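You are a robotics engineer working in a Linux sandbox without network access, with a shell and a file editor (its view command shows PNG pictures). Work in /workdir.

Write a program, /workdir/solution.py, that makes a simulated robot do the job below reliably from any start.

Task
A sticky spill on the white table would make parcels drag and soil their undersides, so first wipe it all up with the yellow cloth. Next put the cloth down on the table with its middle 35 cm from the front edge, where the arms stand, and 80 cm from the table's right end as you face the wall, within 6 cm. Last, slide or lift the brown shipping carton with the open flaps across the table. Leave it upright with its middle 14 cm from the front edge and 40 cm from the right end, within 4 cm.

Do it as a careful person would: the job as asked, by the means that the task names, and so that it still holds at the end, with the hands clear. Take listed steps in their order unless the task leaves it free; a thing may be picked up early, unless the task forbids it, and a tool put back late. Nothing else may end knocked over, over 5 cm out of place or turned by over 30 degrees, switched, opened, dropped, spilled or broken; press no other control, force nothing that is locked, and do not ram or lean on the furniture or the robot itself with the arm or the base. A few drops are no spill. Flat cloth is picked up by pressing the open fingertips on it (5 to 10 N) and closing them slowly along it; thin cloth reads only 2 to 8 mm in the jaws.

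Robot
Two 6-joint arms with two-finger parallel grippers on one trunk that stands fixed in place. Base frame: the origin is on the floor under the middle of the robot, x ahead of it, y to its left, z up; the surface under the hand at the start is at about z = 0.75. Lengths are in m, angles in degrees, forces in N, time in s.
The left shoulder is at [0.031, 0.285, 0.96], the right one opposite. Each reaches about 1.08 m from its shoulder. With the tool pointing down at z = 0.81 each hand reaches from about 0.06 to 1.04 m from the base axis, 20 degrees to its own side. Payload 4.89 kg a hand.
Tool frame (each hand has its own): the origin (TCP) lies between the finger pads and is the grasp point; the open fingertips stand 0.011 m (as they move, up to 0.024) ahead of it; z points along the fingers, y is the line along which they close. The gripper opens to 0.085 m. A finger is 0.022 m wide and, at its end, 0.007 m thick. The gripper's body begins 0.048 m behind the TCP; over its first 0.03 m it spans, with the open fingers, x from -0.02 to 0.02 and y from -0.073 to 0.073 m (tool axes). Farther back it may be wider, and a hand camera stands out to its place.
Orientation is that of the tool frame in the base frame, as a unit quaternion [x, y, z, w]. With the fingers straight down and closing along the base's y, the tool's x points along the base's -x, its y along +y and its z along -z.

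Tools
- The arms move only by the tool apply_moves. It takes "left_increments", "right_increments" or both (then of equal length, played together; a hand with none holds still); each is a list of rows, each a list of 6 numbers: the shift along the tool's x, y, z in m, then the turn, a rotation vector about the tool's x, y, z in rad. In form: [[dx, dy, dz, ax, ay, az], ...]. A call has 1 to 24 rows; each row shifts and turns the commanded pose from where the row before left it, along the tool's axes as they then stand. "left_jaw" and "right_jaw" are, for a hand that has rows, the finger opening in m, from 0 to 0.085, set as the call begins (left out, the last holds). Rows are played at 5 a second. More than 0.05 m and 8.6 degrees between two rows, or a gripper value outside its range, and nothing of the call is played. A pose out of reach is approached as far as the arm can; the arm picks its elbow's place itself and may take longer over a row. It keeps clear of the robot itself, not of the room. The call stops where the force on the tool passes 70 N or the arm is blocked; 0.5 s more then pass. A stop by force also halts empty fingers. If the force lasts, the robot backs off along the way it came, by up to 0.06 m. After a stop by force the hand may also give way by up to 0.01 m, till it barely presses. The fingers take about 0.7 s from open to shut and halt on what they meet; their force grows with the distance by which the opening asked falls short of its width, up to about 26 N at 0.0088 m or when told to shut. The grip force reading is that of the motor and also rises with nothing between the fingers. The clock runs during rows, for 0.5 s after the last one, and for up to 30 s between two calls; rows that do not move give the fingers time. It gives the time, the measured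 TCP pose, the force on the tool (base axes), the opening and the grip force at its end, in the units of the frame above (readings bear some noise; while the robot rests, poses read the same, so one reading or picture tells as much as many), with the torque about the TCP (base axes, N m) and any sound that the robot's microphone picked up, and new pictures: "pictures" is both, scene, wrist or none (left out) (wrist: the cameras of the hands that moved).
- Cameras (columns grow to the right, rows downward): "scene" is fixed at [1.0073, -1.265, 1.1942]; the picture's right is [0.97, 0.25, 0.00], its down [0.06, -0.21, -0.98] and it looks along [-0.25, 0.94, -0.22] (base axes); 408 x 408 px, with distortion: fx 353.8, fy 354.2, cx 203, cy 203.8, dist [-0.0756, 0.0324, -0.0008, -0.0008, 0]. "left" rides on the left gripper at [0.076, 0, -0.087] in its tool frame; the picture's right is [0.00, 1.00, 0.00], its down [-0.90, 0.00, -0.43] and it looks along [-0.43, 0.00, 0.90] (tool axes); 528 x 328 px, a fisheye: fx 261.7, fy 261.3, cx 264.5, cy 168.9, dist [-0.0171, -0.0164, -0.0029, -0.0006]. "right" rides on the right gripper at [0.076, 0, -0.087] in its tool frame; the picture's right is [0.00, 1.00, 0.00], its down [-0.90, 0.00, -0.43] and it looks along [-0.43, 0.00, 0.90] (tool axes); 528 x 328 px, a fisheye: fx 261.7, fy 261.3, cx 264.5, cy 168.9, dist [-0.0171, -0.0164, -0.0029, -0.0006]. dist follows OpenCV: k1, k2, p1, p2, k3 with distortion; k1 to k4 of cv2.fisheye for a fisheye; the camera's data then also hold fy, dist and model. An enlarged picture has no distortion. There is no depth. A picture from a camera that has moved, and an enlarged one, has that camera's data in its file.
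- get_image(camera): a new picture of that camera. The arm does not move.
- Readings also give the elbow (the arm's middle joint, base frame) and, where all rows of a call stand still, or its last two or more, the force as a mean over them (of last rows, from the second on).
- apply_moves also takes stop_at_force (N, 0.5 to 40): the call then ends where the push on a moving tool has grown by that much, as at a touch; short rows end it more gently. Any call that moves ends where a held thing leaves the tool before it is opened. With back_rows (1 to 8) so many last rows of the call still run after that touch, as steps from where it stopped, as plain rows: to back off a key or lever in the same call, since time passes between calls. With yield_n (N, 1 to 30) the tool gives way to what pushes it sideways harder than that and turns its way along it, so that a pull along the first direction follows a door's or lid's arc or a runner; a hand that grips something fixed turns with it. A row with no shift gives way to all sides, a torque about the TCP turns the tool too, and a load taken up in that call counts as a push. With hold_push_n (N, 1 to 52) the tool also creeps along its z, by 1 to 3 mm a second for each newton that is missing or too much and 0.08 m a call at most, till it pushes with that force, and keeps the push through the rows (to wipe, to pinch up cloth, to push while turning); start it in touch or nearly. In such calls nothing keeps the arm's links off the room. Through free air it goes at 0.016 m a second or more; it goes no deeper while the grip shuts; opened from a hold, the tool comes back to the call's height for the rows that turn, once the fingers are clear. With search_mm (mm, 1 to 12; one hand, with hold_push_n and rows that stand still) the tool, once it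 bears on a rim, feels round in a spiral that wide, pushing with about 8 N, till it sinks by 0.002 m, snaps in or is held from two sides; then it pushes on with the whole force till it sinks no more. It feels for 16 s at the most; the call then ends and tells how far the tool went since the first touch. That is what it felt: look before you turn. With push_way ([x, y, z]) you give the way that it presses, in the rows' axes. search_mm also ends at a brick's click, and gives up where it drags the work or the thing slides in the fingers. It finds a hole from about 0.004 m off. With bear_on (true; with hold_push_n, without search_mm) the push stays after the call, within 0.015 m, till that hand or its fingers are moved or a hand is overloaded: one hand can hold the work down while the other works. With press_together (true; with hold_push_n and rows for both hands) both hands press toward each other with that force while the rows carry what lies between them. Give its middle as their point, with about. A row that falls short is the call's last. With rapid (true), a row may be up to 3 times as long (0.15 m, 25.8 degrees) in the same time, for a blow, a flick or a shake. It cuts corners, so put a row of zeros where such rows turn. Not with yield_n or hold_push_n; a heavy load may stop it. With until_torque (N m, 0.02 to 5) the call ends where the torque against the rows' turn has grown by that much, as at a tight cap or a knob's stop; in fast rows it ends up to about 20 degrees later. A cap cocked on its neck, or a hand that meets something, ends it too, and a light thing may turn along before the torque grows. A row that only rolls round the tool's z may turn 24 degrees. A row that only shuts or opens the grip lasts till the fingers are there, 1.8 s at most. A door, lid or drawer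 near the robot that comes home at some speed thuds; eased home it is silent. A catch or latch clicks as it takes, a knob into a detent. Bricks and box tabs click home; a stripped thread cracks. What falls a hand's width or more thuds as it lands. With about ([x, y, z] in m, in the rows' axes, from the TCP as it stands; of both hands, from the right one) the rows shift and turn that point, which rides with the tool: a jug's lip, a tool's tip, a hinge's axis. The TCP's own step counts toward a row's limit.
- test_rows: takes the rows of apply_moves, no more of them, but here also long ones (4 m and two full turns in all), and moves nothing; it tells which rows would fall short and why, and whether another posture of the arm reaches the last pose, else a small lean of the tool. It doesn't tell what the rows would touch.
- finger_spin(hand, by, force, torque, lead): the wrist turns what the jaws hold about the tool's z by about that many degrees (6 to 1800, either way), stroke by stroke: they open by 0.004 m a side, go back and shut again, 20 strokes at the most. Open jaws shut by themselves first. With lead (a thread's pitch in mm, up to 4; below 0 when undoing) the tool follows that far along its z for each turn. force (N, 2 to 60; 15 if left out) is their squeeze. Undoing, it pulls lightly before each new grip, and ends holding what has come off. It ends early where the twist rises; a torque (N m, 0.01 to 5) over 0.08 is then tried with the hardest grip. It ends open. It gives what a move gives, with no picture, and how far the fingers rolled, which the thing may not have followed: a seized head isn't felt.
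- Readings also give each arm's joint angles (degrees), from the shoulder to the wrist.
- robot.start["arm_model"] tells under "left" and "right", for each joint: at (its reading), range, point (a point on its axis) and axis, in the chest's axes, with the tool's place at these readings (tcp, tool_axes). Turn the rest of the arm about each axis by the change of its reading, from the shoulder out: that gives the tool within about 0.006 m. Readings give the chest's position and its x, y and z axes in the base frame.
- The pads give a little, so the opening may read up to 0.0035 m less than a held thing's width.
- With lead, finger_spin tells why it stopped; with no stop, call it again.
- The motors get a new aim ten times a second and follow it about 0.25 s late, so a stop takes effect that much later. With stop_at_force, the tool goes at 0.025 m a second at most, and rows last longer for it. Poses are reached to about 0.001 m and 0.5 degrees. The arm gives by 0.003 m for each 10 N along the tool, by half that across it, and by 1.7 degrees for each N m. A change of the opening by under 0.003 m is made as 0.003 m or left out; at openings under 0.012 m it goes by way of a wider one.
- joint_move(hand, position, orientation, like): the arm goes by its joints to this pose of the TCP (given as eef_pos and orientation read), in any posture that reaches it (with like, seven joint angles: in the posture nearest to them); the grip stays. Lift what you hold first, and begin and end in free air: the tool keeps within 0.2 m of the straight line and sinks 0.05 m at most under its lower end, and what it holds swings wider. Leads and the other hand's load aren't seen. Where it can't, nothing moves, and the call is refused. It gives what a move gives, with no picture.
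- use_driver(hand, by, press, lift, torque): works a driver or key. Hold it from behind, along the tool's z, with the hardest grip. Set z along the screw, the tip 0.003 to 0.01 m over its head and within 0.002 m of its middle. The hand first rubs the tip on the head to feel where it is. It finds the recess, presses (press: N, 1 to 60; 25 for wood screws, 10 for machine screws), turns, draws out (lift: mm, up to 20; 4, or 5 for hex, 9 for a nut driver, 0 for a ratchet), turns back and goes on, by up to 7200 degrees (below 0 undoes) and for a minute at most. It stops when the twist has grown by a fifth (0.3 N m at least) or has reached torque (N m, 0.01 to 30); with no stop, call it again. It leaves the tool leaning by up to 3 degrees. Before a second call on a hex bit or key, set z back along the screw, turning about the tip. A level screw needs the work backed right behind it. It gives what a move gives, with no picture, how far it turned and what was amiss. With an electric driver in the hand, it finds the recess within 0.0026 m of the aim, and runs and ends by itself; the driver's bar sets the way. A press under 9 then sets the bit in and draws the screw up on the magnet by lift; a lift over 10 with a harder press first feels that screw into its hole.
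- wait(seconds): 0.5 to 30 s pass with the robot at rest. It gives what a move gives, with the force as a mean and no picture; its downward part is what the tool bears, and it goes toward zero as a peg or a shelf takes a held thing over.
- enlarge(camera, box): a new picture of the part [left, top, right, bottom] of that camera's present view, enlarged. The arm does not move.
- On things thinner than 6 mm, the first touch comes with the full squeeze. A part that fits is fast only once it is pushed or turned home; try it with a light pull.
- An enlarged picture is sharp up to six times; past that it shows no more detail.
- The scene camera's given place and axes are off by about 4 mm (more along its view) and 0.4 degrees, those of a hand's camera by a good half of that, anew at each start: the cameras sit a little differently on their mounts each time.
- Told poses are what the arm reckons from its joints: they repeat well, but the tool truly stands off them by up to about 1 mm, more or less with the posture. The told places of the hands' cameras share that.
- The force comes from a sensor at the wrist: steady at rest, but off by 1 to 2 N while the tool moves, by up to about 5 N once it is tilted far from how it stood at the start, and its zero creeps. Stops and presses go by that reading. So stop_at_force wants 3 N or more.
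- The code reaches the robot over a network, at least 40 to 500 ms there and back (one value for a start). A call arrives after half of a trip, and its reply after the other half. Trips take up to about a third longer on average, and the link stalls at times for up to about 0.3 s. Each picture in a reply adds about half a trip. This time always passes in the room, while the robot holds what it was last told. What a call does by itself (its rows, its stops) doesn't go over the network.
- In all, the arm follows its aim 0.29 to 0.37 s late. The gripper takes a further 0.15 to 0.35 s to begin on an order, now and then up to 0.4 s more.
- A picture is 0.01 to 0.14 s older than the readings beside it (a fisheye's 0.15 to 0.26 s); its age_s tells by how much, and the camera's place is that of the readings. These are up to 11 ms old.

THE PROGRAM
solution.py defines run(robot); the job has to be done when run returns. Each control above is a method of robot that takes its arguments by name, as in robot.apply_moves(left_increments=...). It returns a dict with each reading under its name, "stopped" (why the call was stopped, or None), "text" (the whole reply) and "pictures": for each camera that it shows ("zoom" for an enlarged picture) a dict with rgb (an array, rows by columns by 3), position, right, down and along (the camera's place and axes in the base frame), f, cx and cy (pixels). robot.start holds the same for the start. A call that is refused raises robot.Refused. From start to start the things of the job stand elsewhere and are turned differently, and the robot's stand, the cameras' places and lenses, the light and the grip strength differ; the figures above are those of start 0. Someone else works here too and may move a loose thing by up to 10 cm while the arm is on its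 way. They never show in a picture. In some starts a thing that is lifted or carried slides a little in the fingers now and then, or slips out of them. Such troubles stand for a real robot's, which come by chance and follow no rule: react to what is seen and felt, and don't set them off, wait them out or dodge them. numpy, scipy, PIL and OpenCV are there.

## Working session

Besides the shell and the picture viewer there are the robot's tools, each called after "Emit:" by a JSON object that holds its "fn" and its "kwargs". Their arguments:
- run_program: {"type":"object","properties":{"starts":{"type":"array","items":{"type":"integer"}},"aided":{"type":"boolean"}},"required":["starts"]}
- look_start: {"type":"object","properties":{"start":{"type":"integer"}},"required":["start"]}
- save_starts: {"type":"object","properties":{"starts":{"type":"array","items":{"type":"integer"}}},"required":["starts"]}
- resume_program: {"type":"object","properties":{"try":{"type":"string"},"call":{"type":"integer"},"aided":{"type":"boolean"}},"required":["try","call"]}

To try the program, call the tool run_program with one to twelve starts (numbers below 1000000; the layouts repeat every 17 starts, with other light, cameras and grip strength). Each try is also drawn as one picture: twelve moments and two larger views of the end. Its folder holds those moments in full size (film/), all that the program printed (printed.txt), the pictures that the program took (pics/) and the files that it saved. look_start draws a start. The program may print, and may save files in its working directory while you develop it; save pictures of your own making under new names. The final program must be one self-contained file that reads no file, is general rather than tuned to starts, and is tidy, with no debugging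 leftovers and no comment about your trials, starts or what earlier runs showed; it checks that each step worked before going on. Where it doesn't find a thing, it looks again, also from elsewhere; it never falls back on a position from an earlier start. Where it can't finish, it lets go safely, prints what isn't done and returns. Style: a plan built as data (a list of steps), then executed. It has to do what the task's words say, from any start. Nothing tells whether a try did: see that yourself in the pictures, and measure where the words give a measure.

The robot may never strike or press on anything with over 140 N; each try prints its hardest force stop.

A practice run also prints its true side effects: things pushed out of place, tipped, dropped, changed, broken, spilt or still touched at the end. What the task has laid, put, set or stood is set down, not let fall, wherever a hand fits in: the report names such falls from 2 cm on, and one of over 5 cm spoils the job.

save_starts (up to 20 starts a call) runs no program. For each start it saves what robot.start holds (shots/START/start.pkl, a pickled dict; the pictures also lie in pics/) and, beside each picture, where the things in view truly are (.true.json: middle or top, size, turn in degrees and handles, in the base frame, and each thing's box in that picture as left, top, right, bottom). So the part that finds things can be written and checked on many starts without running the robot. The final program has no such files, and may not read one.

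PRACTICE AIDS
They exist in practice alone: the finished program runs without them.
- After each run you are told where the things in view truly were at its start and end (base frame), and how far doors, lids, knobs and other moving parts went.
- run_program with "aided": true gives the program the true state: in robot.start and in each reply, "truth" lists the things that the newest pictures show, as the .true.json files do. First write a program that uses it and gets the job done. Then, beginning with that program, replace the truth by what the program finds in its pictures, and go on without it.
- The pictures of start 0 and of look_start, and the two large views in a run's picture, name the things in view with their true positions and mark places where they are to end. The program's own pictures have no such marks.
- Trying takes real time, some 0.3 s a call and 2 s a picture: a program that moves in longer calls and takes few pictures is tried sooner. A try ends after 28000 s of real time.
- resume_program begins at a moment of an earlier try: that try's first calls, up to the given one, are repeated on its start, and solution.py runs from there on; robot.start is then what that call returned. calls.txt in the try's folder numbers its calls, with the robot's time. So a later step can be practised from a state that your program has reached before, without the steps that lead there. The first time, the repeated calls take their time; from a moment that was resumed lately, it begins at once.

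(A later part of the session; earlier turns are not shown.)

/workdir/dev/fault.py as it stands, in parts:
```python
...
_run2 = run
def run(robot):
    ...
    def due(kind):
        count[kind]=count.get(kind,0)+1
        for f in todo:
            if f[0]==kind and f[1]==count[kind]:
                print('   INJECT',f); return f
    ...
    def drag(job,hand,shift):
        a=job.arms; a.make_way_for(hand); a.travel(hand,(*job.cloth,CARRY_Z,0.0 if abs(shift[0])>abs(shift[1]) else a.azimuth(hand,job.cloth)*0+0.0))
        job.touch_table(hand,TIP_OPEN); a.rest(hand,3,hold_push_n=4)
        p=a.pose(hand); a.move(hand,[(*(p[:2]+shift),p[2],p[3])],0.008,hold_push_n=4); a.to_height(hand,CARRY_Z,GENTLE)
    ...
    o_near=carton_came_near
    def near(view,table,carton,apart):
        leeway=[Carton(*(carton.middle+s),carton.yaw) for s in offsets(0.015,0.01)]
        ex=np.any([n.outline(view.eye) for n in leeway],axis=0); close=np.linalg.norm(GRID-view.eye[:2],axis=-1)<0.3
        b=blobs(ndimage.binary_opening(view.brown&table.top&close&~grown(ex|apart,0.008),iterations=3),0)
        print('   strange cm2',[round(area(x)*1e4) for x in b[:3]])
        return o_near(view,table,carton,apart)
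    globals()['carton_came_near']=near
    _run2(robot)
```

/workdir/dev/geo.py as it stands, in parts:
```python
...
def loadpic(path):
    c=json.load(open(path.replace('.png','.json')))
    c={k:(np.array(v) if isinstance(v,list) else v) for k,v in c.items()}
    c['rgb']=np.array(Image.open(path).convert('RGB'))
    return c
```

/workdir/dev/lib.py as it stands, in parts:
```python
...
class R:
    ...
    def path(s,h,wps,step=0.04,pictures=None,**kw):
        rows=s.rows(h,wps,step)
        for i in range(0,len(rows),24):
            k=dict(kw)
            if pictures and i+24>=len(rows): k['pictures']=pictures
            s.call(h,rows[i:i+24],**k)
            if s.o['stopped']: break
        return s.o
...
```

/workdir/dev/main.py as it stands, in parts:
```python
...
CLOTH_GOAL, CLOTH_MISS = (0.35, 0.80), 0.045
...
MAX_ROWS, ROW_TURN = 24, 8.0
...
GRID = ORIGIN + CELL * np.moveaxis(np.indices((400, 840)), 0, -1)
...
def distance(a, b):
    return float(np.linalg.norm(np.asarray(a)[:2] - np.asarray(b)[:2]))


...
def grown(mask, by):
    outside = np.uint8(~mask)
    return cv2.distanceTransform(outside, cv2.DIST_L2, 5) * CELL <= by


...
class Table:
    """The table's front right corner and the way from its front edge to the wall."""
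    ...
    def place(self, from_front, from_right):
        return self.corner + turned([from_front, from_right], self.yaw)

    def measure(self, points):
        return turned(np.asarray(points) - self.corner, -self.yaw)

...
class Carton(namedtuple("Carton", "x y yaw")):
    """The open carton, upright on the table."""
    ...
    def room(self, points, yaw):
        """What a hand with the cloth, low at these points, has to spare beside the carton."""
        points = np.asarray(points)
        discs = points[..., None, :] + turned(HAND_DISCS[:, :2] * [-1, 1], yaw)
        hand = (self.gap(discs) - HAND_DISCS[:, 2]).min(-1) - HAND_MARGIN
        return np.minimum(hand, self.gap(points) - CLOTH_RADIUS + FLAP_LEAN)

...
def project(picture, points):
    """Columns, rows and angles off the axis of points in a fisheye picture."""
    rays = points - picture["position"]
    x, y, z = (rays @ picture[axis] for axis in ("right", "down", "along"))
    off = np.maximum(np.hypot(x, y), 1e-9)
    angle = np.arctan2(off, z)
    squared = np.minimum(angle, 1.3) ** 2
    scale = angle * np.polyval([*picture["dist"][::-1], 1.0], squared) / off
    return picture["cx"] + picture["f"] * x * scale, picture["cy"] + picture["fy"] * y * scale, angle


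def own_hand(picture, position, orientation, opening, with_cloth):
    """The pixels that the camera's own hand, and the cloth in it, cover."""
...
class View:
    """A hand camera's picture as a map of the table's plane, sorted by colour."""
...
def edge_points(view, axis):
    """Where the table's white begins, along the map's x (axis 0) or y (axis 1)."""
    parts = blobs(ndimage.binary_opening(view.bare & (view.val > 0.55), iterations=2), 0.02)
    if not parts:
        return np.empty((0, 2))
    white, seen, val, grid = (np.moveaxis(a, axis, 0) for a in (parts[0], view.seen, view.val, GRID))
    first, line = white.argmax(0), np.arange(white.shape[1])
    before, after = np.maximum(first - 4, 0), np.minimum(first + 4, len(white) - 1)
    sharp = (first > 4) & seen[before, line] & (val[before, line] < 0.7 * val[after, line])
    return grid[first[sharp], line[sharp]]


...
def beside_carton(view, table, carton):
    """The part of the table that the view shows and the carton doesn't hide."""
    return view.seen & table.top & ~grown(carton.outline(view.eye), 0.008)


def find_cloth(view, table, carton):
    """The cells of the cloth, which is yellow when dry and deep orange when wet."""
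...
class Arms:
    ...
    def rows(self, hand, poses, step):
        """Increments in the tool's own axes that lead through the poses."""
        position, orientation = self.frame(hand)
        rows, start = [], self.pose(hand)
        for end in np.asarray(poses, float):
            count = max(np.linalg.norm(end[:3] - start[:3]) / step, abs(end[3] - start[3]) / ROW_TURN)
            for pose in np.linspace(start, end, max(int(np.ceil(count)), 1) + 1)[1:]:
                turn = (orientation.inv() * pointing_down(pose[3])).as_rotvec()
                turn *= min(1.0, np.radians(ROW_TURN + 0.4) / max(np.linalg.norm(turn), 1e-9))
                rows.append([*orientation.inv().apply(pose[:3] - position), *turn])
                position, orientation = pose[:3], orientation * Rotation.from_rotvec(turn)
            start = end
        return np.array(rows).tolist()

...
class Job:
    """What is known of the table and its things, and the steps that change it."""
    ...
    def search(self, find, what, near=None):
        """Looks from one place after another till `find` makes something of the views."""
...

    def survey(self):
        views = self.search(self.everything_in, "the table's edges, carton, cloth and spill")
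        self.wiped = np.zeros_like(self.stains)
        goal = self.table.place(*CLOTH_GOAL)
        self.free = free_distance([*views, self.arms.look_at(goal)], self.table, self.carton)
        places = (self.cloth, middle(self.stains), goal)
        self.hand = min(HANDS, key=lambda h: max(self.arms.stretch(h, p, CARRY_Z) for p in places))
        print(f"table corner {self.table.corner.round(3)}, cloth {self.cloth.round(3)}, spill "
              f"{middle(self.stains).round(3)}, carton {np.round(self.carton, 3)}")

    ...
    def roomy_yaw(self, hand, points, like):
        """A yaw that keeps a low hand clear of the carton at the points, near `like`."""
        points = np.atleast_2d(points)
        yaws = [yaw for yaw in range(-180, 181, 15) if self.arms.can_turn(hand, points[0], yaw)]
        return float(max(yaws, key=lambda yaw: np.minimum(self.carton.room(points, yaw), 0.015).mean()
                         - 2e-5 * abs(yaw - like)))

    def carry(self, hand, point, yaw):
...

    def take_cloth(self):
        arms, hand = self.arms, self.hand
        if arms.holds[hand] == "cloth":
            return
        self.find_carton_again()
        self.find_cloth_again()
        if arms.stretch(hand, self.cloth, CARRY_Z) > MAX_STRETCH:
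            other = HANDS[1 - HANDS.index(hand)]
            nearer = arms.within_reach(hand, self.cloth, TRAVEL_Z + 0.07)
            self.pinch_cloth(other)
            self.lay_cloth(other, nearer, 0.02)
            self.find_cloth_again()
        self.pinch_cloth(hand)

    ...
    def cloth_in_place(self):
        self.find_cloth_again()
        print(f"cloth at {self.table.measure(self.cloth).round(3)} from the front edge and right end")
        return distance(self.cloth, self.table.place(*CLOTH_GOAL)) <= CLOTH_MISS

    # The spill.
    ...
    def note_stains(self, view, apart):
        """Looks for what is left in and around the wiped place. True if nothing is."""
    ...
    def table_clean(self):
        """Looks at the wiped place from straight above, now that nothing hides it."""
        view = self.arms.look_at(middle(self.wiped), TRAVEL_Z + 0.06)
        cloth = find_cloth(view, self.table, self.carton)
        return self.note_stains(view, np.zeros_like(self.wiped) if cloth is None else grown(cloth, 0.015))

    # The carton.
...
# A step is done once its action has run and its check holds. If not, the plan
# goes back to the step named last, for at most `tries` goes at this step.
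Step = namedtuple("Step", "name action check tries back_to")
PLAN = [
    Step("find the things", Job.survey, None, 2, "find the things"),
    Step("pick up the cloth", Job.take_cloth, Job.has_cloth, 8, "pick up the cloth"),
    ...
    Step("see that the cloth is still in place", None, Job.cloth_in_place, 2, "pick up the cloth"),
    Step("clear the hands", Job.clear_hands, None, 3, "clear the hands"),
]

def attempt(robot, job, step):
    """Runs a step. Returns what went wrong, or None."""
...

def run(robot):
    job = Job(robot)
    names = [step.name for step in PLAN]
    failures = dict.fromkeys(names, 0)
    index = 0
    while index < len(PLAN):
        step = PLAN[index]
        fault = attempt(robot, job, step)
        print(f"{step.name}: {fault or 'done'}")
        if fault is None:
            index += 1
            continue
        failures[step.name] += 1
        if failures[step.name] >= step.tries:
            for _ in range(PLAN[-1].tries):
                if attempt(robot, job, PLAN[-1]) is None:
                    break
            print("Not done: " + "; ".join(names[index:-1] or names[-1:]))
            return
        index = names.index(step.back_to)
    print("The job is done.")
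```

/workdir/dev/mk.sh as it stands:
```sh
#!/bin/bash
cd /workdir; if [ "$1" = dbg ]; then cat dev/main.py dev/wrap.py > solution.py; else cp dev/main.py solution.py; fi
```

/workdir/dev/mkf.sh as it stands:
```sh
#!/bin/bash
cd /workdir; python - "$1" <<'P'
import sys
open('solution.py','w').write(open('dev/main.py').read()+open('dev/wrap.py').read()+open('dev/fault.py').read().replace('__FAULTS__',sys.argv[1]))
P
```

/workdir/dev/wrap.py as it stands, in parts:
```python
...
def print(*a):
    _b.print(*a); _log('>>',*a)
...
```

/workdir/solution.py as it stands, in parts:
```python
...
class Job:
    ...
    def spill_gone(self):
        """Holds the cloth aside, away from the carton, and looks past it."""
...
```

Emit:
{"fn": "run_program", "kwargs": {"starts": [6,20,22,24,25], "aided": true}}

```text
start 6: the program ran to its end; ended at 235 s after 95 calls; force stops 0; side effects: none; picture: runs/014_start6/film.png
truly, at the start (base frame, m): polishing cloth middle [0.603, -0.253, 0.751], its own corners [[0.525, -0.179, 0.751], [0.531, -0.326, 0.753], [0.678, -0.324, 0.753], [0.672, -0.177, 0.751]], 100% lying open; white table top top [0.98, 0.27, 0.75], turned -90.0 degrees; mailing carton middle [0.668, 0.187, 0.781], turned 82.0 degrees; table front strip top [0.575, 0.05, 0.75], turned -90.0 degrees; mailing carton back flap middle [0.605, 0.196, 0.848], turned to 4.0 degrees (shut -90.0, open 60.0); mailing carton left flap middle [0.656, 0.102, 0.843], turned to 7.0 degrees (shut -90.0, open 60.0); mailing carton front flap middle [0.733, 0.178, 0.848], turned to 6.0 degrees (shut -90.0, open 60.0); mailing carton right flap middle [0.68, 0.271, 0.843], turned to 5.0 degrees (shut -90.0, open 60.0); postal scale tare button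 middle [0.744, -0.335, 0.769], slid to -0.0 (shut 0.0, open 0.002); pen middle [0.765, -0.425, 0.755], turned -30.0 degrees; postal scale middle [0.83, -0.28, 0.759], turned -90.0 degrees
truly, at the end (base frame, m): polishing cloth middle [0.801, 0.067, 0.758], its own corners [[0.749, 0.074, 0.751], [0.769, 0.02, 0.751], [0.854, 0.088, 0.751], [0.832, 0.112, 0.751]], 40% lying open; white table top top [0.98, 0.27, 0.75], turned -90.0 degrees; mailing carton middle [0.577, -0.33, 0.781], turned 83.0 degrees; table front strip top [0.575, 0.05, 0.75], turned -90.0 degrees; mailing carton left flap middle [0.566, -0.412, 0.844], turned to 0.5 degrees (shut -90.0, open 60.0); mailing carton back flap middle [0.513, -0.322, 0.848], turned to 4.0 degrees (shut -90.0, open 60.0)
truly, parts that move: mailing carton back flap turns from -90 (shut) to 60 (open) degrees: 4 at the start, 4 to 4 on the way, 4 at the end; mailing carton left flap turns from -90 (shut) to 60 (open) degrees: 7 at the start, 0 to 7 on the way, 0.5 at the end; mailing carton front flap turns from -90 (shut) to 60 (open) degrees: 6 at the start, 6 to 6 on the way, 6 at the end; mailing carton right flap turns from -90 (shut) to 60 (open) degrees: 5 at the start, 5 to 5.1 on the way, 5.1 at the end; postal scale tare button slides from 0 (shut) to 2 (open) mm: -0 at the start, -0 to -0 on the way, -0 at the end; tiny chain bell turns from 0 (shut) to 360 (open) degrees: 0 at the start, 0 to 0 on the way, 0 at the end; medium chain bell turns from 0 (shut) to 360 (open) degrees: -1.3 at the start, -1.3 to -1.3 on the way, -1.3 at the end; small chain bell turns from 0 (shut) to 360 (open) degrees: -0.2 at the start, -0.2 to -0.2 on the way, -0.2 at the end
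table corner [ 0.438 -0.732], cloth [ 0.601 -0.257], spill [ 0.62  -0.058], carton [ 0.663  0.171 77.   ]
find the things: done
pick up the cloth: done
stains left: 0.0 cm2
wipe up the spill: done
cloth at [0.363 0.798] from the front edge and right end
put the cloth down: done
stains left: 0.0 cm2
see that the table is clean: done
carton at [0.23  0.915] from the front edge and right end
carton at [0.14 0.4 ] from the front edge and right end
slide the carton: done
cloth at [0.363 0.797] from the front edge and right end
see that the cloth is still in place: done
clear the hands: done
The job is done.

start 20: the program ran to its end; ended at 225 s after 93 calls; force stops 0; side effects: none; picture: runs/014_start20/film.png
truly, at the start (base frame, m): polishing cloth middle [0.653, -0.253, 0.751], its own corners [[0.575, -0.179, 0.751], [0.581, -0.326, 0.753], [0.728, -0.324, 0.753], [0.722, -0.177, 0.751]], 100% lying open; white table top top [1.03, 0.27, 0.75], turned -90.0 degrees; mailing carton middle [0.587, 0.187, 0.781], turned 70.0 degrees; table front strip top [0.625, 0.05, 0.75], turned -90.0 degrees; mailing carton back flap middle [0.527, 0.208, 0.848], turned to 4.0 degrees (shut -90.0, open 60.0); mailing carton left flap middle [0.558, 0.106, 0.843], turned to 7.0 degrees (shut -90.0, open 60.0); mailing carton front flap middle [0.648, 0.165, 0.848], turned to 6.0 degrees (shut -90.0, open 60.0); mailing carton right flap middle [0.615, 0.267, 0.843], turned to 5.0 degrees (shut -90.0, open 60.0); postal scale tare button middle [0.794, -0.335, 0.769], slid to -0.0 (shut 0.0, open 0.002); pen middle [0.815, -0.425, 0.755], turned -30.0 degrees; postal scale middle [0.88, -0.28, 0.759], turned -90.0 degrees; packing card middle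 [0.83, -0.56, 0.75], turned -93.0 degrees
truly, at the end (base frame, m): polishing cloth middle [0.834, 0.076, 0.758], its own corners [[0.763, 0.081, 0.751], [0.785, 0.055, 0.751], [0.883, 0.043, 0.751], [0.869, 0.107, 0.751]], 38% lying open; white table top top [1.03, 0.27, 0.75], turned -90.0 degrees; mailing carton middle [0.628, -0.328, 0.781], turned 70.0 degrees; table front strip top [0.625, 0.05, 0.75], turned -90.0 degrees; mailing carton left flap middle [0.6, -0.405, 0.844], turned to 0.2 degrees (shut -90.0, open 60.0); mailing carton back flap middle [0.567, -0.306, 0.848], turned to 4.0 degrees (shut -90.0, open 60.0)
truly, parts that move: mailing carton back flap turns from -90 (shut) to 60 (open) degrees: 4 at the start, 4 to 4 on the way, 4 at the end; mailing carton left flap turns from -90 (shut) to 60 (open) degrees: 7 at the start, 0.2 to 7 on the way, 0.2 at the end; mailing carton front flap turns from -90 (shut) to 60 (open) degrees: 6 at the start, 6 to 6 on the way, 6 at the end; mailing carton right flap turns from -90 (shut) to 60 (open) degrees: 5 at the start, 5 to 5.1 on the way, 5.1 at the end; postal scale tare button slides from 0 (shut) to 2 (open) mm: -0 at the start, -0 to -0 on the way, -0 at the end; tiny chain bell turns from 0 (shut) to 360 (open) degrees: 0 at the start, 0 to 0 on the way, 0 at the end; medium chain bell clapper turns from -25 (shut) to 25 (open) degrees: 0 at the start, 0 to 0 on the way, 0 at the end; medium chain bell turns from 0 (shut) to 360 (open) degrees: -1.3 at the start, -1.3 to -1.3 on the way, -1.3 at the end
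table corner [ 0.484 -0.727], cloth [ 0.648 -0.252], spill [ 0.665 -0.052], carton [ 0.579  0.189 72.   ]
find the things: done
pick up the cloth: done
stains left: 0.0 cm2
wipe up the spill: done
cloth at [0.342 0.805] from the front edge and right end
put the cloth down: done
stains left: 0.0 cm2
see that the table is clean: done
carton at [0.098 0.914] from the front edge and right end
carton at [0.144 0.406] from the front edge and right end
slide the carton: done
cloth at [0.342 0.805] from the front edge and right end
see that the cloth is still in place: done
clear the hands: done
The job is done.

start 22: the program ran to its end; ended at 232 s after 93 calls; force stops 0; side effects: none; picture: runs/014_start22/film.png
truly, at the start (base frame, m): polishing cloth middle [0.553, -0.153, 0.751], its own corners [[0.475, -0.079, 0.751], [0.481, -0.226, 0.753], [0.628, -0.224, 0.753], [0.622, -0.077, 0.751]], 100% lying open; white table top top [0.93, 0.37, 0.75], turned -90.0 degrees; mailing carton middle [0.473, 0.268, 0.781], turned 97.0 degrees; table front strip top [0.525, 0.15, 0.75], turned -90.0 degrees; mailing carton front flap middle [0.538, 0.276, 0.848], turned to 6.0 degrees (shut -90.0, open 60.0); mailing carton left flap middle [0.484, 0.183, 0.843], turned to 7.0 degrees (shut -90.0, open 60.0); mailing carton right flap middle [0.462, 0.352, 0.843], turned to 5.0 degrees (shut -90.0, open 60.0); mailing carton back flap middle [0.409, 0.26, 0.848], turned to 4.0 degrees (shut -90.0, open 60.0); postal scale tare button middle [0.694, -0.235, 0.769], slid to -0.0 (shut 0.0, open 0.002); postal scale middle [0.78, -0.18, 0.759], turned -90.0 degrees; pen middle [0.715, -0.325, 0.755], turned -30.0 degrees; tiny chain bell middle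 [0.825, 0.267, 0.756], turned to 0.0 degrees (shut 0.0, open 360.0); tiny string bell middle [0.813, 0.404, 0.761], turned to 0.1 degrees (shut 0.0, open 360.0); small chain bell middle [0.876, 0.169, 0.756], turned to -0.2 degrees (shut 0.0, open 360.0); ribbed bell middle [0.955, 0.297, 0.766], turned -42.0 degrees; mini cow bell middle [0.957, 0.251, 0.762], turned -81.0 degrees
truly, at the end (base frame, m): polishing cloth middle [0.736, 0.162, 0.758], its own corners [[0.661, 0.188, 0.751], [0.709, 0.128, 0.752], [0.783, 0.157, 0.751], [0.756, 0.201, 0.751]], 36% lying open; white table top top [0.93, 0.37, 0.75], turned -90.0 degrees; mailing carton middle [0.525, -0.235, 0.781], turned 98.0 degrees; table front strip top [0.525, 0.15, 0.75], turned -90.0 degrees; mailing carton left flap middle [0.538, -0.32, 0.843], turned to 7.4 degrees (shut -90.0, open 60.0); mailing carton back flap middle [0.462, -0.244, 0.848], turned to 4.0 degrees (shut -90.0, open 60.0)
truly, parts that move: mailing carton front flap turns from -90 (shut) to 60 (open) degrees: 6 at the start, 6 to 6 on the way, 6 at the end; mailing carton left flap turns from -90 (shut) to 60 (open) degrees: 7 at the start, 7 to 7.4 on the way, 7.4 at the end; mailing carton right flap turns from -90 (shut) to 60 (open) degrees: 5 at the start, -0.4 to 5 on the way, 0 at the end; mailing carton back flap turns from -90 (shut) to 60 (open) degrees: 4 at the start, 4 to 4 on the way, 4 at the end; postal scale tare button slides from 0 (shut) to 2 (open) mm: -0 at the start, -0 to -0 on the way, -0 at the end; tiny chain bell turns from 0 (shut) to 360 (open) degrees: 0 at the start, 0 to 0 on the way, 0 at the end; tiny string bell turns from 0 (shut) to 360 (open) degrees: 0.1 at the start, 0.1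 to 0.1 on the way, 0.1 at the end; small chain bell turns from 0 (shut) to 360 (open) degrees: -0.2 at the start, -0.2 to -0.2 on the way, -0.2 at the end
table corner [ 0.385 -0.632], cloth [ 0.551 -0.149], spill [0.57  0.054], carton [ 0.469  0.265 97.5  ]
find the things: done
pick up the cloth: done
stains left: 0.0 cm2
wipe up the spill: done
cloth at [0.339 0.793] from the front edge and right end
put the cloth down: done
stains left: 0.0 cm2
see that the table is clean: done
carton at [0.086 0.899] from the front edge and right end
carton at [0.14  0.397] from the front edge and right end
slide the carton: done
cloth at [0.339 0.792] from the front edge and right end
see that the cloth is still in place: done
clear the hands: done
The job is done.

start 24: the program ran to its end; ended at 232 s after 95 calls; force stops 0; side effects: none; picture: runs/014_start24/film.png
truly, at the start (base frame, m): polishing cloth middle [0.603, -0.203, 0.751], its own corners [[0.525, -0.129, 0.751], [0.531, -0.276, 0.753], [0.678, -0.274, 0.753], [0.672, -0.127, 0.751]], 100% lying open; white table top top [0.98, 0.32, 0.75], turned -90.0 degrees; mailing carton middle [0.565, 0.518, 0.781], turned 175.0 degrees; table front strip top [0.575, 0.1, 0.75], turned -90.0 degrees; mailing carton back flap middle [0.56, 0.454, 0.848], turned to 4.0 degrees (shut -90.0, open 60.0); mailing carton left flap middle [0.651, 0.511, 0.843], turned to 7.0 degrees (shut -90.0, open 60.0); mailing carton right flap middle [0.481, 0.525, 0.843], turned to 5.0 degrees (shut -90.0, open 60.0); postal scale tare button middle [0.744, -0.285, 0.769], slid to -0.0 (shut 0.0, open 0.002); mailing carton front flap middle [0.571, 0.583, 0.848], turned to 6.0 degrees (shut -90.0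, open 60.0); tiny chain bell middle [0.875, 0.217, 0.756], turned to 0.0 degrees (shut 0.0, open 360.0); tiny string bell middle [0.863, 0.354, 0.761], turned to 0.1 degrees (shut 0.0, open 360.0); pen middle [0.765, -0.375, 0.755], turned -30.0 degrees; postal scale middle [0.83, -0.23, 0.759], turned -90.0 degrees; small chain bell middle [0.926, 0.119, 0.756], turned to -0.2 degrees (shut 0.0, open 360.0)
truly, at the end (base frame, m): polishing cloth middle [0.787, 0.097, 0.759], its own corners [[0.737, 0.144, 0.751], [0.735, 0.082, 0.751], [0.813, 0.046, 0.751], [0.826, 0.127, 0.751]], 37% lying open; white table top top [0.98, 0.32, 0.75], turned -90.0 degrees; mailing carton middle [0.579, -0.289, 0.781], turned 175.0 degrees; table front strip top [0.575, 0.1, 0.75], turned -90.0 degrees; mailing carton back flap middle [0.573, -0.353, 0.848], turned to 4.0 degrees (shut -90.0, open 60.0); mailing carton right flap middle [0.497, -0.282, 0.844], turned to -0.1 degrees (shut -90.0, open 60.0)
truly, parts that move: mailing carton back flap turns from -90 (shut) to 60 (open) degrees: 4 at the start, 4 to 4 on the way, 4 at the end; mailing carton left flap turns from -90 (shut) to 60 (open) degrees: 7 at the start, 7 to 7.1 on the way, 7.1 at the end; mailing carton right flap turns from -90 (shut) to 60 (open) degrees: 5 at the start, -0.1 to 5 on the way, -0.1 at the end; postal scale tare button slides from 0 (shut) to 2 (open) mm: -0 at the start, -0 to -0 on the way, -0 at the end; mailing carton front flap turns from -90 (shut) to 60 (open) degrees: 6 at the start, 6 to 6 on the way, 6 at the end; tiny chain bell turns from 0 (shut) to 360 (open) degrees: 0 at the start, 0 to 0 on the way, 0 at the end; tiny string bell turns from 0 (shut) to 360 (open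) degrees: 0.1 at the start, 0.1 to 0.1 on the way, 0.1 at the end; small chain bell turns from 0 (shut) to 360 (open) degrees: -0.2 at the start, -0.2 to -0.2 on the way, -0.2 at the end
table corner [ 0.436 -0.689], cloth [ 0.603 -0.209], spill [ 0.622 -0.008], carton [  0.568   0.519 174.5  ]
find the things: done
pick up the cloth: done
stains left: 0.0 cm2
wipe up the spill: done
cloth at [0.344 0.785] from the front edge and right end
put the cloth down: done
stains left: 0.0 cm2
see that the table is clean: done
carton at [0.126 1.206] from the front edge and right end
carton at [0.147 0.398] from the front edge and right end
slide the carton: done
cloth at [0.345 0.785] from the front edge and right end
see that the cloth is still in place: done
clear the hands: done
The job is done.

start 25: the program ran to its end; ended at 231 s after 93 calls; force stops 0; side effects: none; picture: runs/014_start25/film.png
truly, at the start (base frame, m): polishing cloth middle [0.653, -0.153, 0.751], its own corners [[0.575, -0.079, 0.751], [0.581, -0.226, 0.753], [0.728, -0.224, 0.753], [0.722, -0.077, 0.751]], 100% lying open; white table top top [1.03, 0.37, 0.75], turned -90.0 degrees; mailing carton middle [0.598, 0.226, 0.781], turned 114.0 degrees; table front strip top [0.625, 0.15, 0.75], turned -90.0 degrees; mailing carton front flap middle [0.658, 0.252, 0.848], turned to 6.0 degrees (shut -90.0, open 60.0); mailing carton right flap middle [0.564, 0.303, 0.843], turned to 5.0 degrees (shut -90.0, open 60.0); mailing carton back flap middle [0.539, 0.2, 0.848], turned to 4.0 degrees (shut -90.0, open 60.0); mailing carton left flap middle [0.633, 0.147, 0.843], turned to 7.0 degrees (shut -90.0, open 60.0); postal scale tare button middle [0.794, -0.235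, 0.769], slid to -0.0 (shut 0.0, open 0.002); tiny string bell middle [0.913, 0.404, 0.761], turned to 0.1 degrees (shut 0.0, open 360.0); tiny chain bell middle [0.925, 0.267, 0.756], turned to 0.0 degrees (shut 0.0, open 360.0); pen middle [0.815, -0.325, 0.755], turned -30.0 degrees
truly, at the end (base frame, m): polishing cloth middle [0.837, 0.178, 0.759], its own corners [[0.787, 0.194, 0.751], [0.803, 0.143, 0.751], [0.901, 0.16, 0.751], [0.855, 0.179, 0.751]], 29% lying open; white table top top [1.03, 0.37, 0.75], turned -90.0 degrees; mailing carton middle [0.631, -0.236, 0.781], turned 114.0 degrees; table front strip top [0.625, 0.15, 0.75], turned -90.0 degrees
truly, parts that move: mailing carton front flap turns from -90 (shut) to 60 (open) degrees: 6 at the start, 6 to 6.1 on the way, 6 at the end; mailing carton right flap turns from -90 (shut) to 60 (open) degrees: 5 at the start, 5 to 5 on the way, 5 at the end; mailing carton back flap turns from -90 (shut) to 60 (open) degrees: 4 at the start, -0.2 to 4 on the way, 0.3 at the end; mailing carton left flap turns from -90 (shut) to 60 (open) degrees: 7 at the start, 7 to 7 on the way, 7 at the end; postal scale tare button slides from 0 (shut) to 2 (open) mm: -0 at the start, -0 to -0 on the way, -0 at the end; tiny string bell turns from 0 (shut) to 360 (open) degrees: 0.1 at the start, 0.1 to 0.1 on the way, 0.1 at the end; tiny chain bell turns from 0 (shut) to 360 (open) degrees: 0 at the start, 0 to 0 on the way, 0 at the end; small chain bell turns from 0 (shut) to 360 (open) degrees: -0.2 at the start, -0.2 to -0.2 on the way, -0.2 at the end
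table corner [ 0.49  -0.637], cloth [ 0.652 -0.158], spill [0.675 0.044], carton [  0.6     0.227 109.5  ]
find the things: done
pick up the cloth: done
stains left: 0.0 cm2
wipe up the spill: done
cloth at [0.34  0.815] from the front edge and right end
put the cloth down: done
stains left: 0.0 cm2
see that the table is clean: done
carton at [0.11 0.86] from the front edge and right end
carton at [0.149 0.398] from the front edge and right end
slide the carton: done
cloth at [0.34  0.815] from the front edge and right end
see that the cloth is still in place: done
clear the hands: done
The job is done.
```

```bash
cd /workdir; cp dev/main.py dev/main_v3.py
for d in runs/014_*; do echo -n "${d#runs/}: "; grep "TRUE mailing carton" $d/log.txt | awk '{printf "%s ", $NF}'; echo; done
cat > dev/margins.py <<'E'
# offline margins: warm share under the fingers, largest tint lift in the clean view
import sys,glob,re; sys.path.insert(0,'dev')
import geo, numpy as np, cv2
from main import *
def view(c,opening,cloth):
    R=np.array([c['right'],c['down'],c['along']]).T@np.array([[0,1,0],[-.903,0,-.43],[-.43,0,.903]])
    rot=Rotation.from_matrix(R); pos=c['position']-rot.apply([.076,0,-.087])
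    return View(c,own_hand(c,pos,rot,opening,cloth))
for d in sys.argv[1:]:
    t=open(d+'/printed.txt').read()
    g=lambda k:np.array([float(x) for x in re.search(k+r' \[(.*?)\]',t)[1].split()])
    table=Table(g('corner'),0.0); carton=Carton(*g('carton')); sp=g('spill')
    cs=[geo.loadpic(f) for f in sorted(glob.glob(d+'/pics/*.png')) if 'scene' not in f]
    out=[]
    for i,c in enumerate(cs):
        if c['position'][2]<0.87:
            a,b=view(cs[i-1],.085,False),view(c,.085,False); cl=find_cloth(a,table,carton)
            out.append('under %.2f'%np.mean(b.warm[cl&b.seen]))
        if abs(c['position'][2]-1.097)<0.01:
            v=view(c,.085,False); lv=np.uint8(np.clip(v.tint*400+128,0,255)); lift=(np.float32(lv)-cv2.medianBlur(lv,17))/400
            reg=(np.linalg.norm(GRID-sp,axis=-1)<0.12)&beside_carton(v,table,carton)
            out.append('lift %.3f tint %.3f'%(np.sort(lift[reg])[-3],np.sort(v.tint[reg])[-3]))
    print(d[5:],*out)
E
python dev/margins.py runs/010_* runs/011_* runs/013_* runs/014_*
```

```text
014_start20: 2 2 
014_start22: 0 0 
014_start24: 2 2 3 0 
014_start25: 0 2 2 
014_start6: 2 1 1 
010_start10 under 1.00 lift 0.007 tint 0.021
010_start11 under 1.00 lift 0.010 tint 0.012
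010_start3 under 1.00 lift 0.007 tint 0.008
010_start4 under 1.00 lift 0.005 tint 0.006
010_start5 under 1.00 lift 0.007 tint 0.015
010_start6 under 1.00 lift 0.007 tint 0.009
010_start7 under 1.00 lift 0.005 tint 0.004
010_start9 under 1.00 lift 0.005 tint 0.005
011_start1 under 1.00 lift 0.013 tint 0.003
011_start1003 under 1.00 lift 0.010 tint 0.012
011_start12 lift 0.125 tint 0.268 under 1.00 lift 0.005 tint 0.001
011_start13 under 1.00 lift 0.005 tint 0.002
011_start14 under 1.00 lift 0.005 tint 0.001
011_start15 under 1.00 lift 0.010 tint 0.009
011_start16 lift 0.132 tint 0.212 lift 0.192 tint 0.317 under 1.00 lift 0.007 tint 0.009
011_start2017 under 1.00 lift 0.010 tint 0.005
011_start30411 under 1.00 lift 0.007 tint 0.013
011_start777 under 1.00 lift 0.010 tint 0.008
013_start10 under 1.00 under 1.00 lift 0.007 tint 0.020
013_start12 lift 0.125 tint 0.268 under 1.00 lift 0.005 tint 0.002
013_start6 under 1.00 under 1.00 under 1.00 lift 0.007 tint 0.010
013_start9 under 1.00 under 1.00 lift 0.005 tint 0.006
014_start20 lift 0.135 tint 0.300 lift 0.170 tint 0.312 under 1.00 lift 0.005 tint 0.009
014_start22 lift 0.185 tint 0.307 under 1.00 lift 0.007 tint 0.015
014_start24 lift 0.153 tint 0.267 under 1.00 lift 0.005 tint 0.004
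014_start25 under 1.00 lift 0.010 tint 0.021
014_start6 under 1.00 lift 0.005 tint 0.009
```

Emit:
{"fn": "save_starts", "kwargs": {"starts": [500,501,502,503,504,505,506,507,508,509,510,511,512,513,514,515,516,517,518,519]}}

```text
shots/500: start.pkl, pics/000_scene.true.json, pics/000_right.true.json, pics/000_left.true.json
shots/501: start.pkl, pics/000_scene.true.json, pics/000_right.true.json, pics/000_left.true.json
shots/502: start.pkl, pics/000_scene.true.json, pics/000_right.true.json, pics/000_left.true.json
shots/503: start.pkl, pics/000_scene.true.json, pics/000_right.true.json, pics/000_left.true.json
shots/504: start.pkl, pics/000_scene.true.json, pics/000_right.true.json, pics/000_left.true.json
shots/505: start.pkl, pics/000_scene.true.json, pics/000_right.true.json, pics/000_left.true.json
shots/506: start.pkl, pics/000_scene.true.json, pics/000_right.true.json, pics/000_left.true.json
shots/507: start.pkl, pics/000_scene.true.json, pics/000_right.true.json, pics/000_left.true.json
shots/508: start.pkl, pics/000_scene.true.json, pics/000_right.true.json, pics/000_left.true.json
shots/509: start.pkl, pics/000_scene.true.json, pics/000_right.true.json, pics/000_left.true.json
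shots/510: start.pkl, pics/000_scene.true.json, pics/000_right.true.json, pics/000_left.true.json
shots/511: start.pkl, pics/000_scene.true.json, pics/000_right.true.json, pics/000_left.true.json
shots/512: start.pkl, pics/000_scene.true.json, pics/000_right.true.json, pics/000_left.true.json
shots/513: start.pkl, pics/000_scene.true.json, pics/000_right.true.json, pics/000_left.true.json
shots/514: start.pkl, pics/000_scene.true.json, pics/000_right.true.json, pics/000_left.true.json
shots/515: start.pkl, pics/000_scene.true.json, pics/000_right.true.json, pics/000_left.true.json
shots/516: start.pkl, pics/000_scene.true.json, pics/000_right.true.json, pics/000_left.true.json
shots/517: start.pkl, pics/000_scene.true.json, pics/000_right.true.json, pics/000_left.true.json
shots/518: start.pkl, pics/000_scene.true.json, pics/000_right.true.json, pics/000_left.true.json
shots/519: start.pkl, pics/000_scene.true.json, pics/000_right.true.json, pics/000_left.true.json
```

```bash
cd /workdir && cat > dev/hues.py <<'E'
# hue/sat/val of spill, card, cloth in every start picture and survey picture
import sys,glob,re,os; sys.path.insert(0,'dev')
import geo, numpy as np, cv2
from main import *
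OFF=[(0,0),(.05,0),(.05,.1),(.1,0),(.05,.05),(0,.1),(.05,0),(.05,.05),(.1,.1),(.05,.1),(.05,.05),(.05,.1),(0,.05),(.1,.05),(.05,.05),(.05,.1),(.05,0)]
def view(c):
    R=np.array([c['right'],c['down'],c['along']]).T@np.array([[0,1,0],[-.903,0,-.43],[-.43,0,.903]])
    rot=Rotation.from_matrix(R); pos=c['position']-rot.apply([.076,0,-.087])
    return View(c,own_hand(c,pos,rot,.085,False))
items=[(int(d.split('/')[1]),f) for d in glob.glob('shots/*') for f in glob.glob(d+'/pics/000_[lr]*.png')]
for d in glob.glob('runs/01[014]_*')+glob.glob('runs/009_*'):
    items+=[(int(d.split('start')[1]),f) for f in sorted(glob.glob(d+'/pics/*.png'))[3:5]]
S={k:[] for k in('spill','card','cloth')}
for s,f in items:
    v=view(geo.loadpic(f)); o=np.array(OFF[s%17])
    for k,p in(('spill',(.57,-.053)),('card',(.73,-.56)),('cloth',(.553,-.253))):
        m=np.linalg.norm(GRID-o-p,axis=-1)<0.02
        if v.seen[m].all() and np.median(v.val[m])>.5: S[k].append([np.median(a[m]) for a in(v.hue,v.sat,v.val)])
for k,a in S.items():
    a=np.array(a); print(k,len(a)); print(np.percentile(a,[0,2,10,50,90,98,100],axis=0).T.round(2))
E
python dev/hues.py
```

```text
spill 164
[[24.41 26.12 27.65 29.41 30.22 30.42 30.63]
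 [ 0.26  0.27  0.32  0.43  0.46  0.47  0.48]
 [ 0.57  0.78  0.83  0.87  1.02  1.08  1.1 ]]
card 82
[[39.2  39.42 39.78 42.47 54.48 64.43 71.59]
 [ 0.09  0.14  0.18  0.28  0.31  0.31  0.31]
 [ 1.    1.02  1.05  1.17  1.25  1.29  1.31]]
cloth 160
[[42.53 43.12 43.54 44.63 45.44 45.59 45.96]
 [ 0.55  0.57  0.6   0.68  0.72  0.73  0.74]
 [ 0.71  0.77  0.8   0.87  0.96  0.99  1.05]]
```

```bash
cd /workdir && python - <<'E'
s=open('dev/main.py').read()
def rep(a,b):
    global s
    assert s.count(a)==1,(s.count(a),a)
    s=s.replace(a,b)
rep('''    def take_cloth(self):
''','''    def take_cloth(self):
        """Picks the cloth up; if it lies too far off, the other hand brings it nearer first."""
''')
rep('''    def survey(self):
''','''    def survey(self):
        """Finds the table and the things, and chooses the hand for the cloth."""
''')
rep('''    return picture["cx"] + picture["f"] * x * scale, picture["cy"] + picture["fy"] * y * scale, angle
''','''    return (picture["cx"] + picture["f"] * x * scale,
            picture["cy"] + picture["fy"] * y * scale, angle)
''')
rep('''    white, seen, val, grid = (np.moveaxis(a, axis, 0) for a in (parts[0], view.seen, view.val, GRID))
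''','''    maps = (parts[0], view.seen, view.val, GRID)
    white, seen, val, grid = (np.moveaxis(cells, axis, 0) for cells in maps)
''')
rep('''        return self.note_stains(view, np.zeros_like(self.wiped) if cloth is None else grown(cloth, 0.015))
''','''        apart = np.zeros_like(self.wiped) if cloth is None else grown(cloth, 0.015)
        return self.note_stains(view, apart)
''')
rep('''        print(f"cloth at {self.table.measure(self.cloth).round(3)} from the front edge and right end")
        return distance(self.cloth, self.table.place(*CLOTH_GOAL)) <= CLOTH_MISS
''','''        place = self.table.measure(self.cloth)
        print(f"cloth at {place.round(3)} from the front edge and right end")
        return distance(place, CLOTH_GOAL) <= CLOTH_MISS
''')
rep('''            count = max(np.linalg.norm(end[:3] - start[:3]) / step, abs(end[3] - start[3]) / ROW_TURN)
''','''            change = end - start
            count = max(np.linalg.norm(change[:3]) / step, abs(change[3]) / ROW_TURN)
''')
rep('''        return float(max(yaws, key=lambda yaw: np.minimum(self.carton.room(points, yaw), 0.015).mean()
                         - 2e-5 * abs(yaw - like)))
''','''
        def merit(yaw):
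            return np.minimum(self.carton.room(points, yaw), 0.015).mean() - 2e-5 * abs(yaw - like)

        return float(max(yaws, key=merit))
''')
rep('''def run(robot):
    job = Job(robot)
''','''def give_up(robot, job, steps_left):
    """Lets go safely and says what isn't done."""
    cleared = any(attempt(robot, job, CLEAR) is None for _ in range(CLEAR.tries))
    undone = [step.name for step in steps_left if step is not CLEAR or not cleared]
    print("Not done: " + "; ".join(undone) if undone else "The job is done.")


def run(robot):
    job = Job(robot)
''')
a=s.index("            for _ in range(PLAN[-1].tries):"); b=s.index("            return\n        index = names.index")
s=s[:a]+"            give_up(robot, job, PLAN[index:])\n"+s[b:]
rep('''    Step("clear the hands", Job.clear_hands, None, 3, "clear the hands"),
''','''    CLEAR,
''')
rep('''PLAN = [
''','''CLEAR = Step("clear the hands", Job.clear_hands, None, 3, "clear the hands")
PLAN = [
''')
rep('''# goes back to the step named last, for at most `tries` goes at this step.''','''# goes back to the step named in `back_to`, for at most `tries` goes at this step.''')
open('dev/main.py','w').write(s)
E
dev/mk.sh; awk 'length>100{print FILENAME": "FNR": "length}' solution.py; python -m pyflakes solution.py 2>&1 | head; python -c "import solution"; grep -n -i "dbg\|truth\|open(\|start [0-9]" solution.py; wc -l solution.py; sed -n '/^# A step is done/,$p' solution.py
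```

```text
python3.13: No module named pyflakes
905 solution.py
# A step is done once its action has run and its check holds. If not, the plan
# goes back to the step named in `back_to`, for at most `tries` goes at this step.
Step = namedtuple("Step", "name action check tries back_to")
CLEAR = Step("clear the hands", Job.clear_hands, None, 3, "clear the hands")
PLAN = [
    Step("find the things", Job.survey, None, 2, "find the things"),
    Step("pick up the cloth", Job.take_cloth, Job.has_cloth, 8, "pick up the cloth"),
    Step("wipe up the spill", Job.wipe, Job.spill_gone, 8, "pick up the cloth"),
    Step("put the cloth down", Job.put_cloth_down, Job.cloth_in_place, 5, "pick up the cloth"),
    Step("see that the table is clean", None, Job.table_clean, 3, "pick up the cloth"),
    Step("slide the carton", Job.slide_carton, Job.carton_in_place, 8, "slide the carton"),
    Step("see that the cloth is still in place", None, Job.cloth_in_place, 2, "pick up the cloth"),
    CLEAR,
]


def attempt(robot, job, step):
    """Runs a step. Returns what went wrong, or None."""
    try:
        if step.action:
            step.action(job)
        if step.check and not step.check(job):
            return "the check failed"
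    except (Trouble, robot.Refused) as trouble:
        return str(trouble)
    return None


def give_up(robot, job, steps_left):
    """Lets go safely and says what isn't done."""
    cleared = any(attempt(robot, job, CLEAR) is None for _ in range(CLEAR.tries))
    undone = [step.name for step in steps_left if step is not CLEAR or not cleared]
    print("Not done: " + "; ".join(undone) if undone else "The job is done.")


def run(robot):
    job = Job(robot)
    names = [step.name for step in PLAN]
    failures = dict.fromkeys(names, 0)
    index = 0
    while index < len(PLAN):
        step = PLAN[index]
        fault = attempt(robot, job, step)
        print(f"{step.name}: {fault or 'done'}")
        if fault is None:
            index += 1
            continue
        failures[step.name] += 1
        if failures[step.name] >= step.tries:
            give_up(robot, job, PLAN[index:])
            return
        index = names.index(step.back_to)
    print("The job is done.")
```

```bash
cd /workdir && python - <<'E'
f=open('dev/fault.py').read()
f=f.replace("    _run2(robot)\n","""    if any(t[0]=='giveup' for t in todo):
        PLAN[2]=PLAN[2]._replace(check=lambda job: job.spill_gone() and False, tries=1)
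    def late(job):
        f=due('late')
        if f: drag(job,'left',np.array(f[2]))
    PLAN[6]=PLAN[6]._replace(action=late)
    _run2(robot)
""")
open('dev/fault.py','w').write(f)
E
dev/mkf.sh "{11:[('giveup',1)], 15:[('late',1,(-0.06,0.06))]}"
```

```text
(no output)
```

Emit:
{"fn": "run_program", "kwargs": {"starts": [11,15], "aided": true}}

```text
start 11: the program ran to its end; ended at 147 s after 61 calls; force stops 0; side effects: none; picture: runs/016_start11/film.png
truly, at the start (base frame, m): polishing cloth middle [0.603, -0.153, 0.751], its own corners [[0.525, -0.079, 0.751], [0.531, -0.226, 0.753], [0.678, -0.224, 0.753], [0.672, -0.077, 0.751]], 100% lying open; white table top top [0.98, 0.37, 0.75], turned -90.0 degrees; mailing carton middle [0.584, 0.429, 0.781], turned 28.0 degrees; table front strip top [0.575, 0.15, 0.75], turned -90.0 degrees; mailing carton front flap middle [0.614, 0.371, 0.848], turned to 6.0 degrees (shut -90.0, open 60.0); mailing carton left flap middle [0.508, 0.389, 0.843], turned to 7.0 degrees (shut -90.0, open 60.0); mailing carton back flap middle [0.554, 0.486, 0.848], turned to 4.0 degrees (shut -90.0, open 60.0); mailing carton right flap middle [0.659, 0.468, 0.843], turned to 5.0 degrees (shut -90.0, open 60.0); postal scale tare button middle [0.744, -0.235, 0.769], slid to -0.0 (shut 0.0, open 0.002); pen middle [0.765, -0.325, 0.755], turned -30.0 degrees; postal scale middle [0.83, -0.18, 0.759], turned -90.0 degrees; tiny string bell middle [0.863, 0.404, 0.761], turned to 0.1 degrees (shut 0.0, open 360.0); tiny chain bell middle [0.875, 0.267, 0.756], turned to 0.0 degrees (shut 0.0, open 360.0)
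truly, at the end (base frame, m): polishing cloth middle [0.629, -0.129, 0.758], its own corners [[0.591, -0.078, 0.751], [0.567, -0.135, 0.751], [0.666, -0.153, 0.755], [0.655, -0.099, 0.751]], 34% lying open; white table top top [0.98, 0.37, 0.75], turned -90.0 degrees; mailing carton middle [0.584, 0.429, 0.781], turned 28.0 degrees; table front strip top [0.575, 0.15, 0.75], turned -90.0 degrees; mailing carton back flap middle [0.554, 0.486, 0.848], turned to 4.0 degrees (shut -90.0, open 60.0); mailing carton left flap middle [0.508, 0.389, 0.843], turned to 7.0 degrees (shut -90.0, open 60.0); mailing carton right flap middle [0.659, 0.468, 0.843], turned to 5.0 degrees (shut -90.0, open 60.0); mailing carton front flap middle [0.614, 0.371, 0.848], turned to 6.0 degrees (shut -90.0, open 60.0)
truly, parts that move: mailing carton front flap turns from -90 (shut) to 60 (open) degrees: 6 at the start, 6 to 6 on the way, 6 at the end; mailing carton left flap turns from -90 (shut) to 60 (open) degrees: 7 at the start, 7 to 7 on the way, 7 at the end; mailing carton back flap turns from -90 (shut) to 60 (open) degrees: 4 at the start, 4 to 4 on the way, 4 at the end; mailing carton right flap turns from -90 (shut) to 60 (open) degrees: 5 at the start, 5 to 5 on the way, 5 at the end; postal scale tare button slides from 0 (shut) to 2 (open) mm: -0 at the start, -0 to -0 on the way, -0 at the end; tiny string bell turns from 0 (shut) to 360 (open) degrees: 0.1 at the start, 0.1 to 0.1 on the way, 0.1 at the end; tiny chain bell turns from 0 (shut) to 360 (open) degrees: 0 at the start, 0 to 0 on the way, 0 at the end; medium chain bell turns from 0 (shut) to 360 (open) degrees: -1.3 at the start, -1.3 to -1.3 on the way, -1.3 at the end
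FAULTS 11 [('giveup', 1)]
table corner [ 0.439 -0.63 ], cloth [ 0.605 -0.15 ], spill [0.624 0.051], carton [ 0.584  0.43  28.   ]
find the things: done
pick up the cloth: done
   strange cm2 []
   strange cm2 []
   strange cm2 []
stains left: 0.0 cm2
wipe up the spill: the check failed
Not done: wipe up the spill; put the cloth down; see that the table is clean; slide the carton; see that the cloth is still in place

start 15: the program ran to its end; ended at 246 s after 99 calls; force stops 0; side effects: none; picture: runs/016_start15/film.png
truly, at the start (base frame, m): polishing cloth middle [0.603, -0.153, 0.751], its own corners [[0.525, -0.079, 0.751], [0.531, -0.226, 0.753], [0.678, -0.224, 0.753], [0.672, -0.077, 0.751]], 100% lying open; white table top top [0.98, 0.37, 0.75], turned -90.0 degrees; mailing carton middle [0.538, 0.281, 0.781], turned 125.0 degrees; table front strip top [0.575, 0.15, 0.75], turned -90.0 degrees; mailing carton front flap middle [0.592, 0.318, 0.848], turned to 6.0 degrees (shut -90.0, open 60.0); mailing carton left flap middle [0.587, 0.211, 0.843], turned to 7.0 degrees (shut -90.0, open 60.0); mailing carton back flap middle [0.485, 0.244, 0.848], turned to 4.0 degrees (shut -90.0, open 60.0); mailing carton right flap middle [0.49, 0.35, 0.843], turned to 5.0 degrees (shut -90.0, open 60.0); postal scale tare button middle [0.744, -0.235, 0.769], slid to -0.0 (shut 0.0, open 0.002); postal scale middle [0.83, -0.18, 0.759], turned -90.0 degrees; pen middle [0.765, -0.325, 0.755], turned -30.0 degrees; tiny chain bell middle [0.875, 0.267, 0.756], turned to 0.0 degrees (shut 0.0, open 360.0); tiny string bell middle [0.863, 0.404, 0.761], turned to 0.1 degrees (shut 0.0, open 360.0); packing card middle [0.78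, -0.46, 0.75], turned -93.0 degrees; small chain bell middle [0.926, 0.169, 0.756], turned to -0.2 degrees (shut 0.0, open 360.0); mini cow bell clip jaw middle [1.004, 0.251, 0.793], turned to -0.0 degrees (shut 0.0, open 32.0)
truly, at the end (base frame, m): polishing cloth middle [0.768, 0.198, 0.759], its own corners [[0.771, 0.229, 0.751], [0.707, 0.186, 0.759], [0.806, 0.154, 0.751], [0.837, 0.195, 0.751]], 36% lying open; white table top top [0.98, 0.37, 0.75], turned -90.0 degrees; mailing carton middle [0.58, -0.233, 0.781], turned 125.0 degrees; table front strip top [0.575, 0.15, 0.75], turned -90.0 degrees; mailing carton back flap middle [0.527, -0.269, 0.848], turned to 4.0 degrees (shut -90.0, open 60.0)
truly, parts that move: mailing carton front flap turns from -90 (shut) to 60 (open) degrees: 6 at the start, 6 to 6 on the way, 6 at the end; mailing carton left flap turns from -90 (shut) to 60 (open) degrees: 7 at the start, 7 to 7.1 on the way, 7 at the end; mailing carton back flap turns from -90 (shut) to 60 (open) degrees: 4 at the start, 4 to 4 on the way, 4 at the end; mailing carton right flap turns from -90 (shut) to 60 (open) degrees: 5 at the start, 0 to 5 on the way, 0.3 at the end; postal scale tare button slides from 0 (shut) to 2 (open) mm: -0 at the start, -0 to -0 on the way, -0 at the end; tiny chain bell turns from 0 (shut) to 360 (open) degrees: 0 at the start, 0 to 0 on the way, 0 at the end; tiny string bell turns from 0 (shut) to 360 (open) degrees: 0.1 at the start, 0.1 to 0.1 on the way, 0.1 at the end; small chain bell turns from 0 (shut) to 360 (open) degrees: -0.2 at the start, -0.2 to -0.2 on the way, -0.2 at the end
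FAULTS 15 [('late', 1, (-0.06, 0.06))]
table corner [ 0.439 -0.63 ], cloth [ 0.602 -0.156], spill [0.623 0.048], carton [  0.537   0.282 125.   ]
find the things: done
pick up the cloth: done
   strange cm2 []
   strange cm2 []
   strange cm2 []
stains left: 0.0 cm2
wipe up the spill: done
   strange cm2 [8]
cloth at [0.354 0.811] from the front edge and right end
put the cloth down: done
stains left: 0.0 cm2
see that the table is clean: done
carton at [0.098 0.911] from the front edge and right end
carton at [0.145 0.394] from the front edge and right end
slide the carton: done
   INJECT ('late', 1, (-0.06, 0.06))
cloth at [0.336 0.827] from the front edge and right end
see that the cloth is still in place: done
clear the hands: done
The job is done.
```

```bash
cd /workdir && dev/mk.sh && cmp solution.py dev/main.py && grep -c "FAULTS\|_Log" solution.py; cp dev/main.py dev/main_final.py
```

```text
0
```

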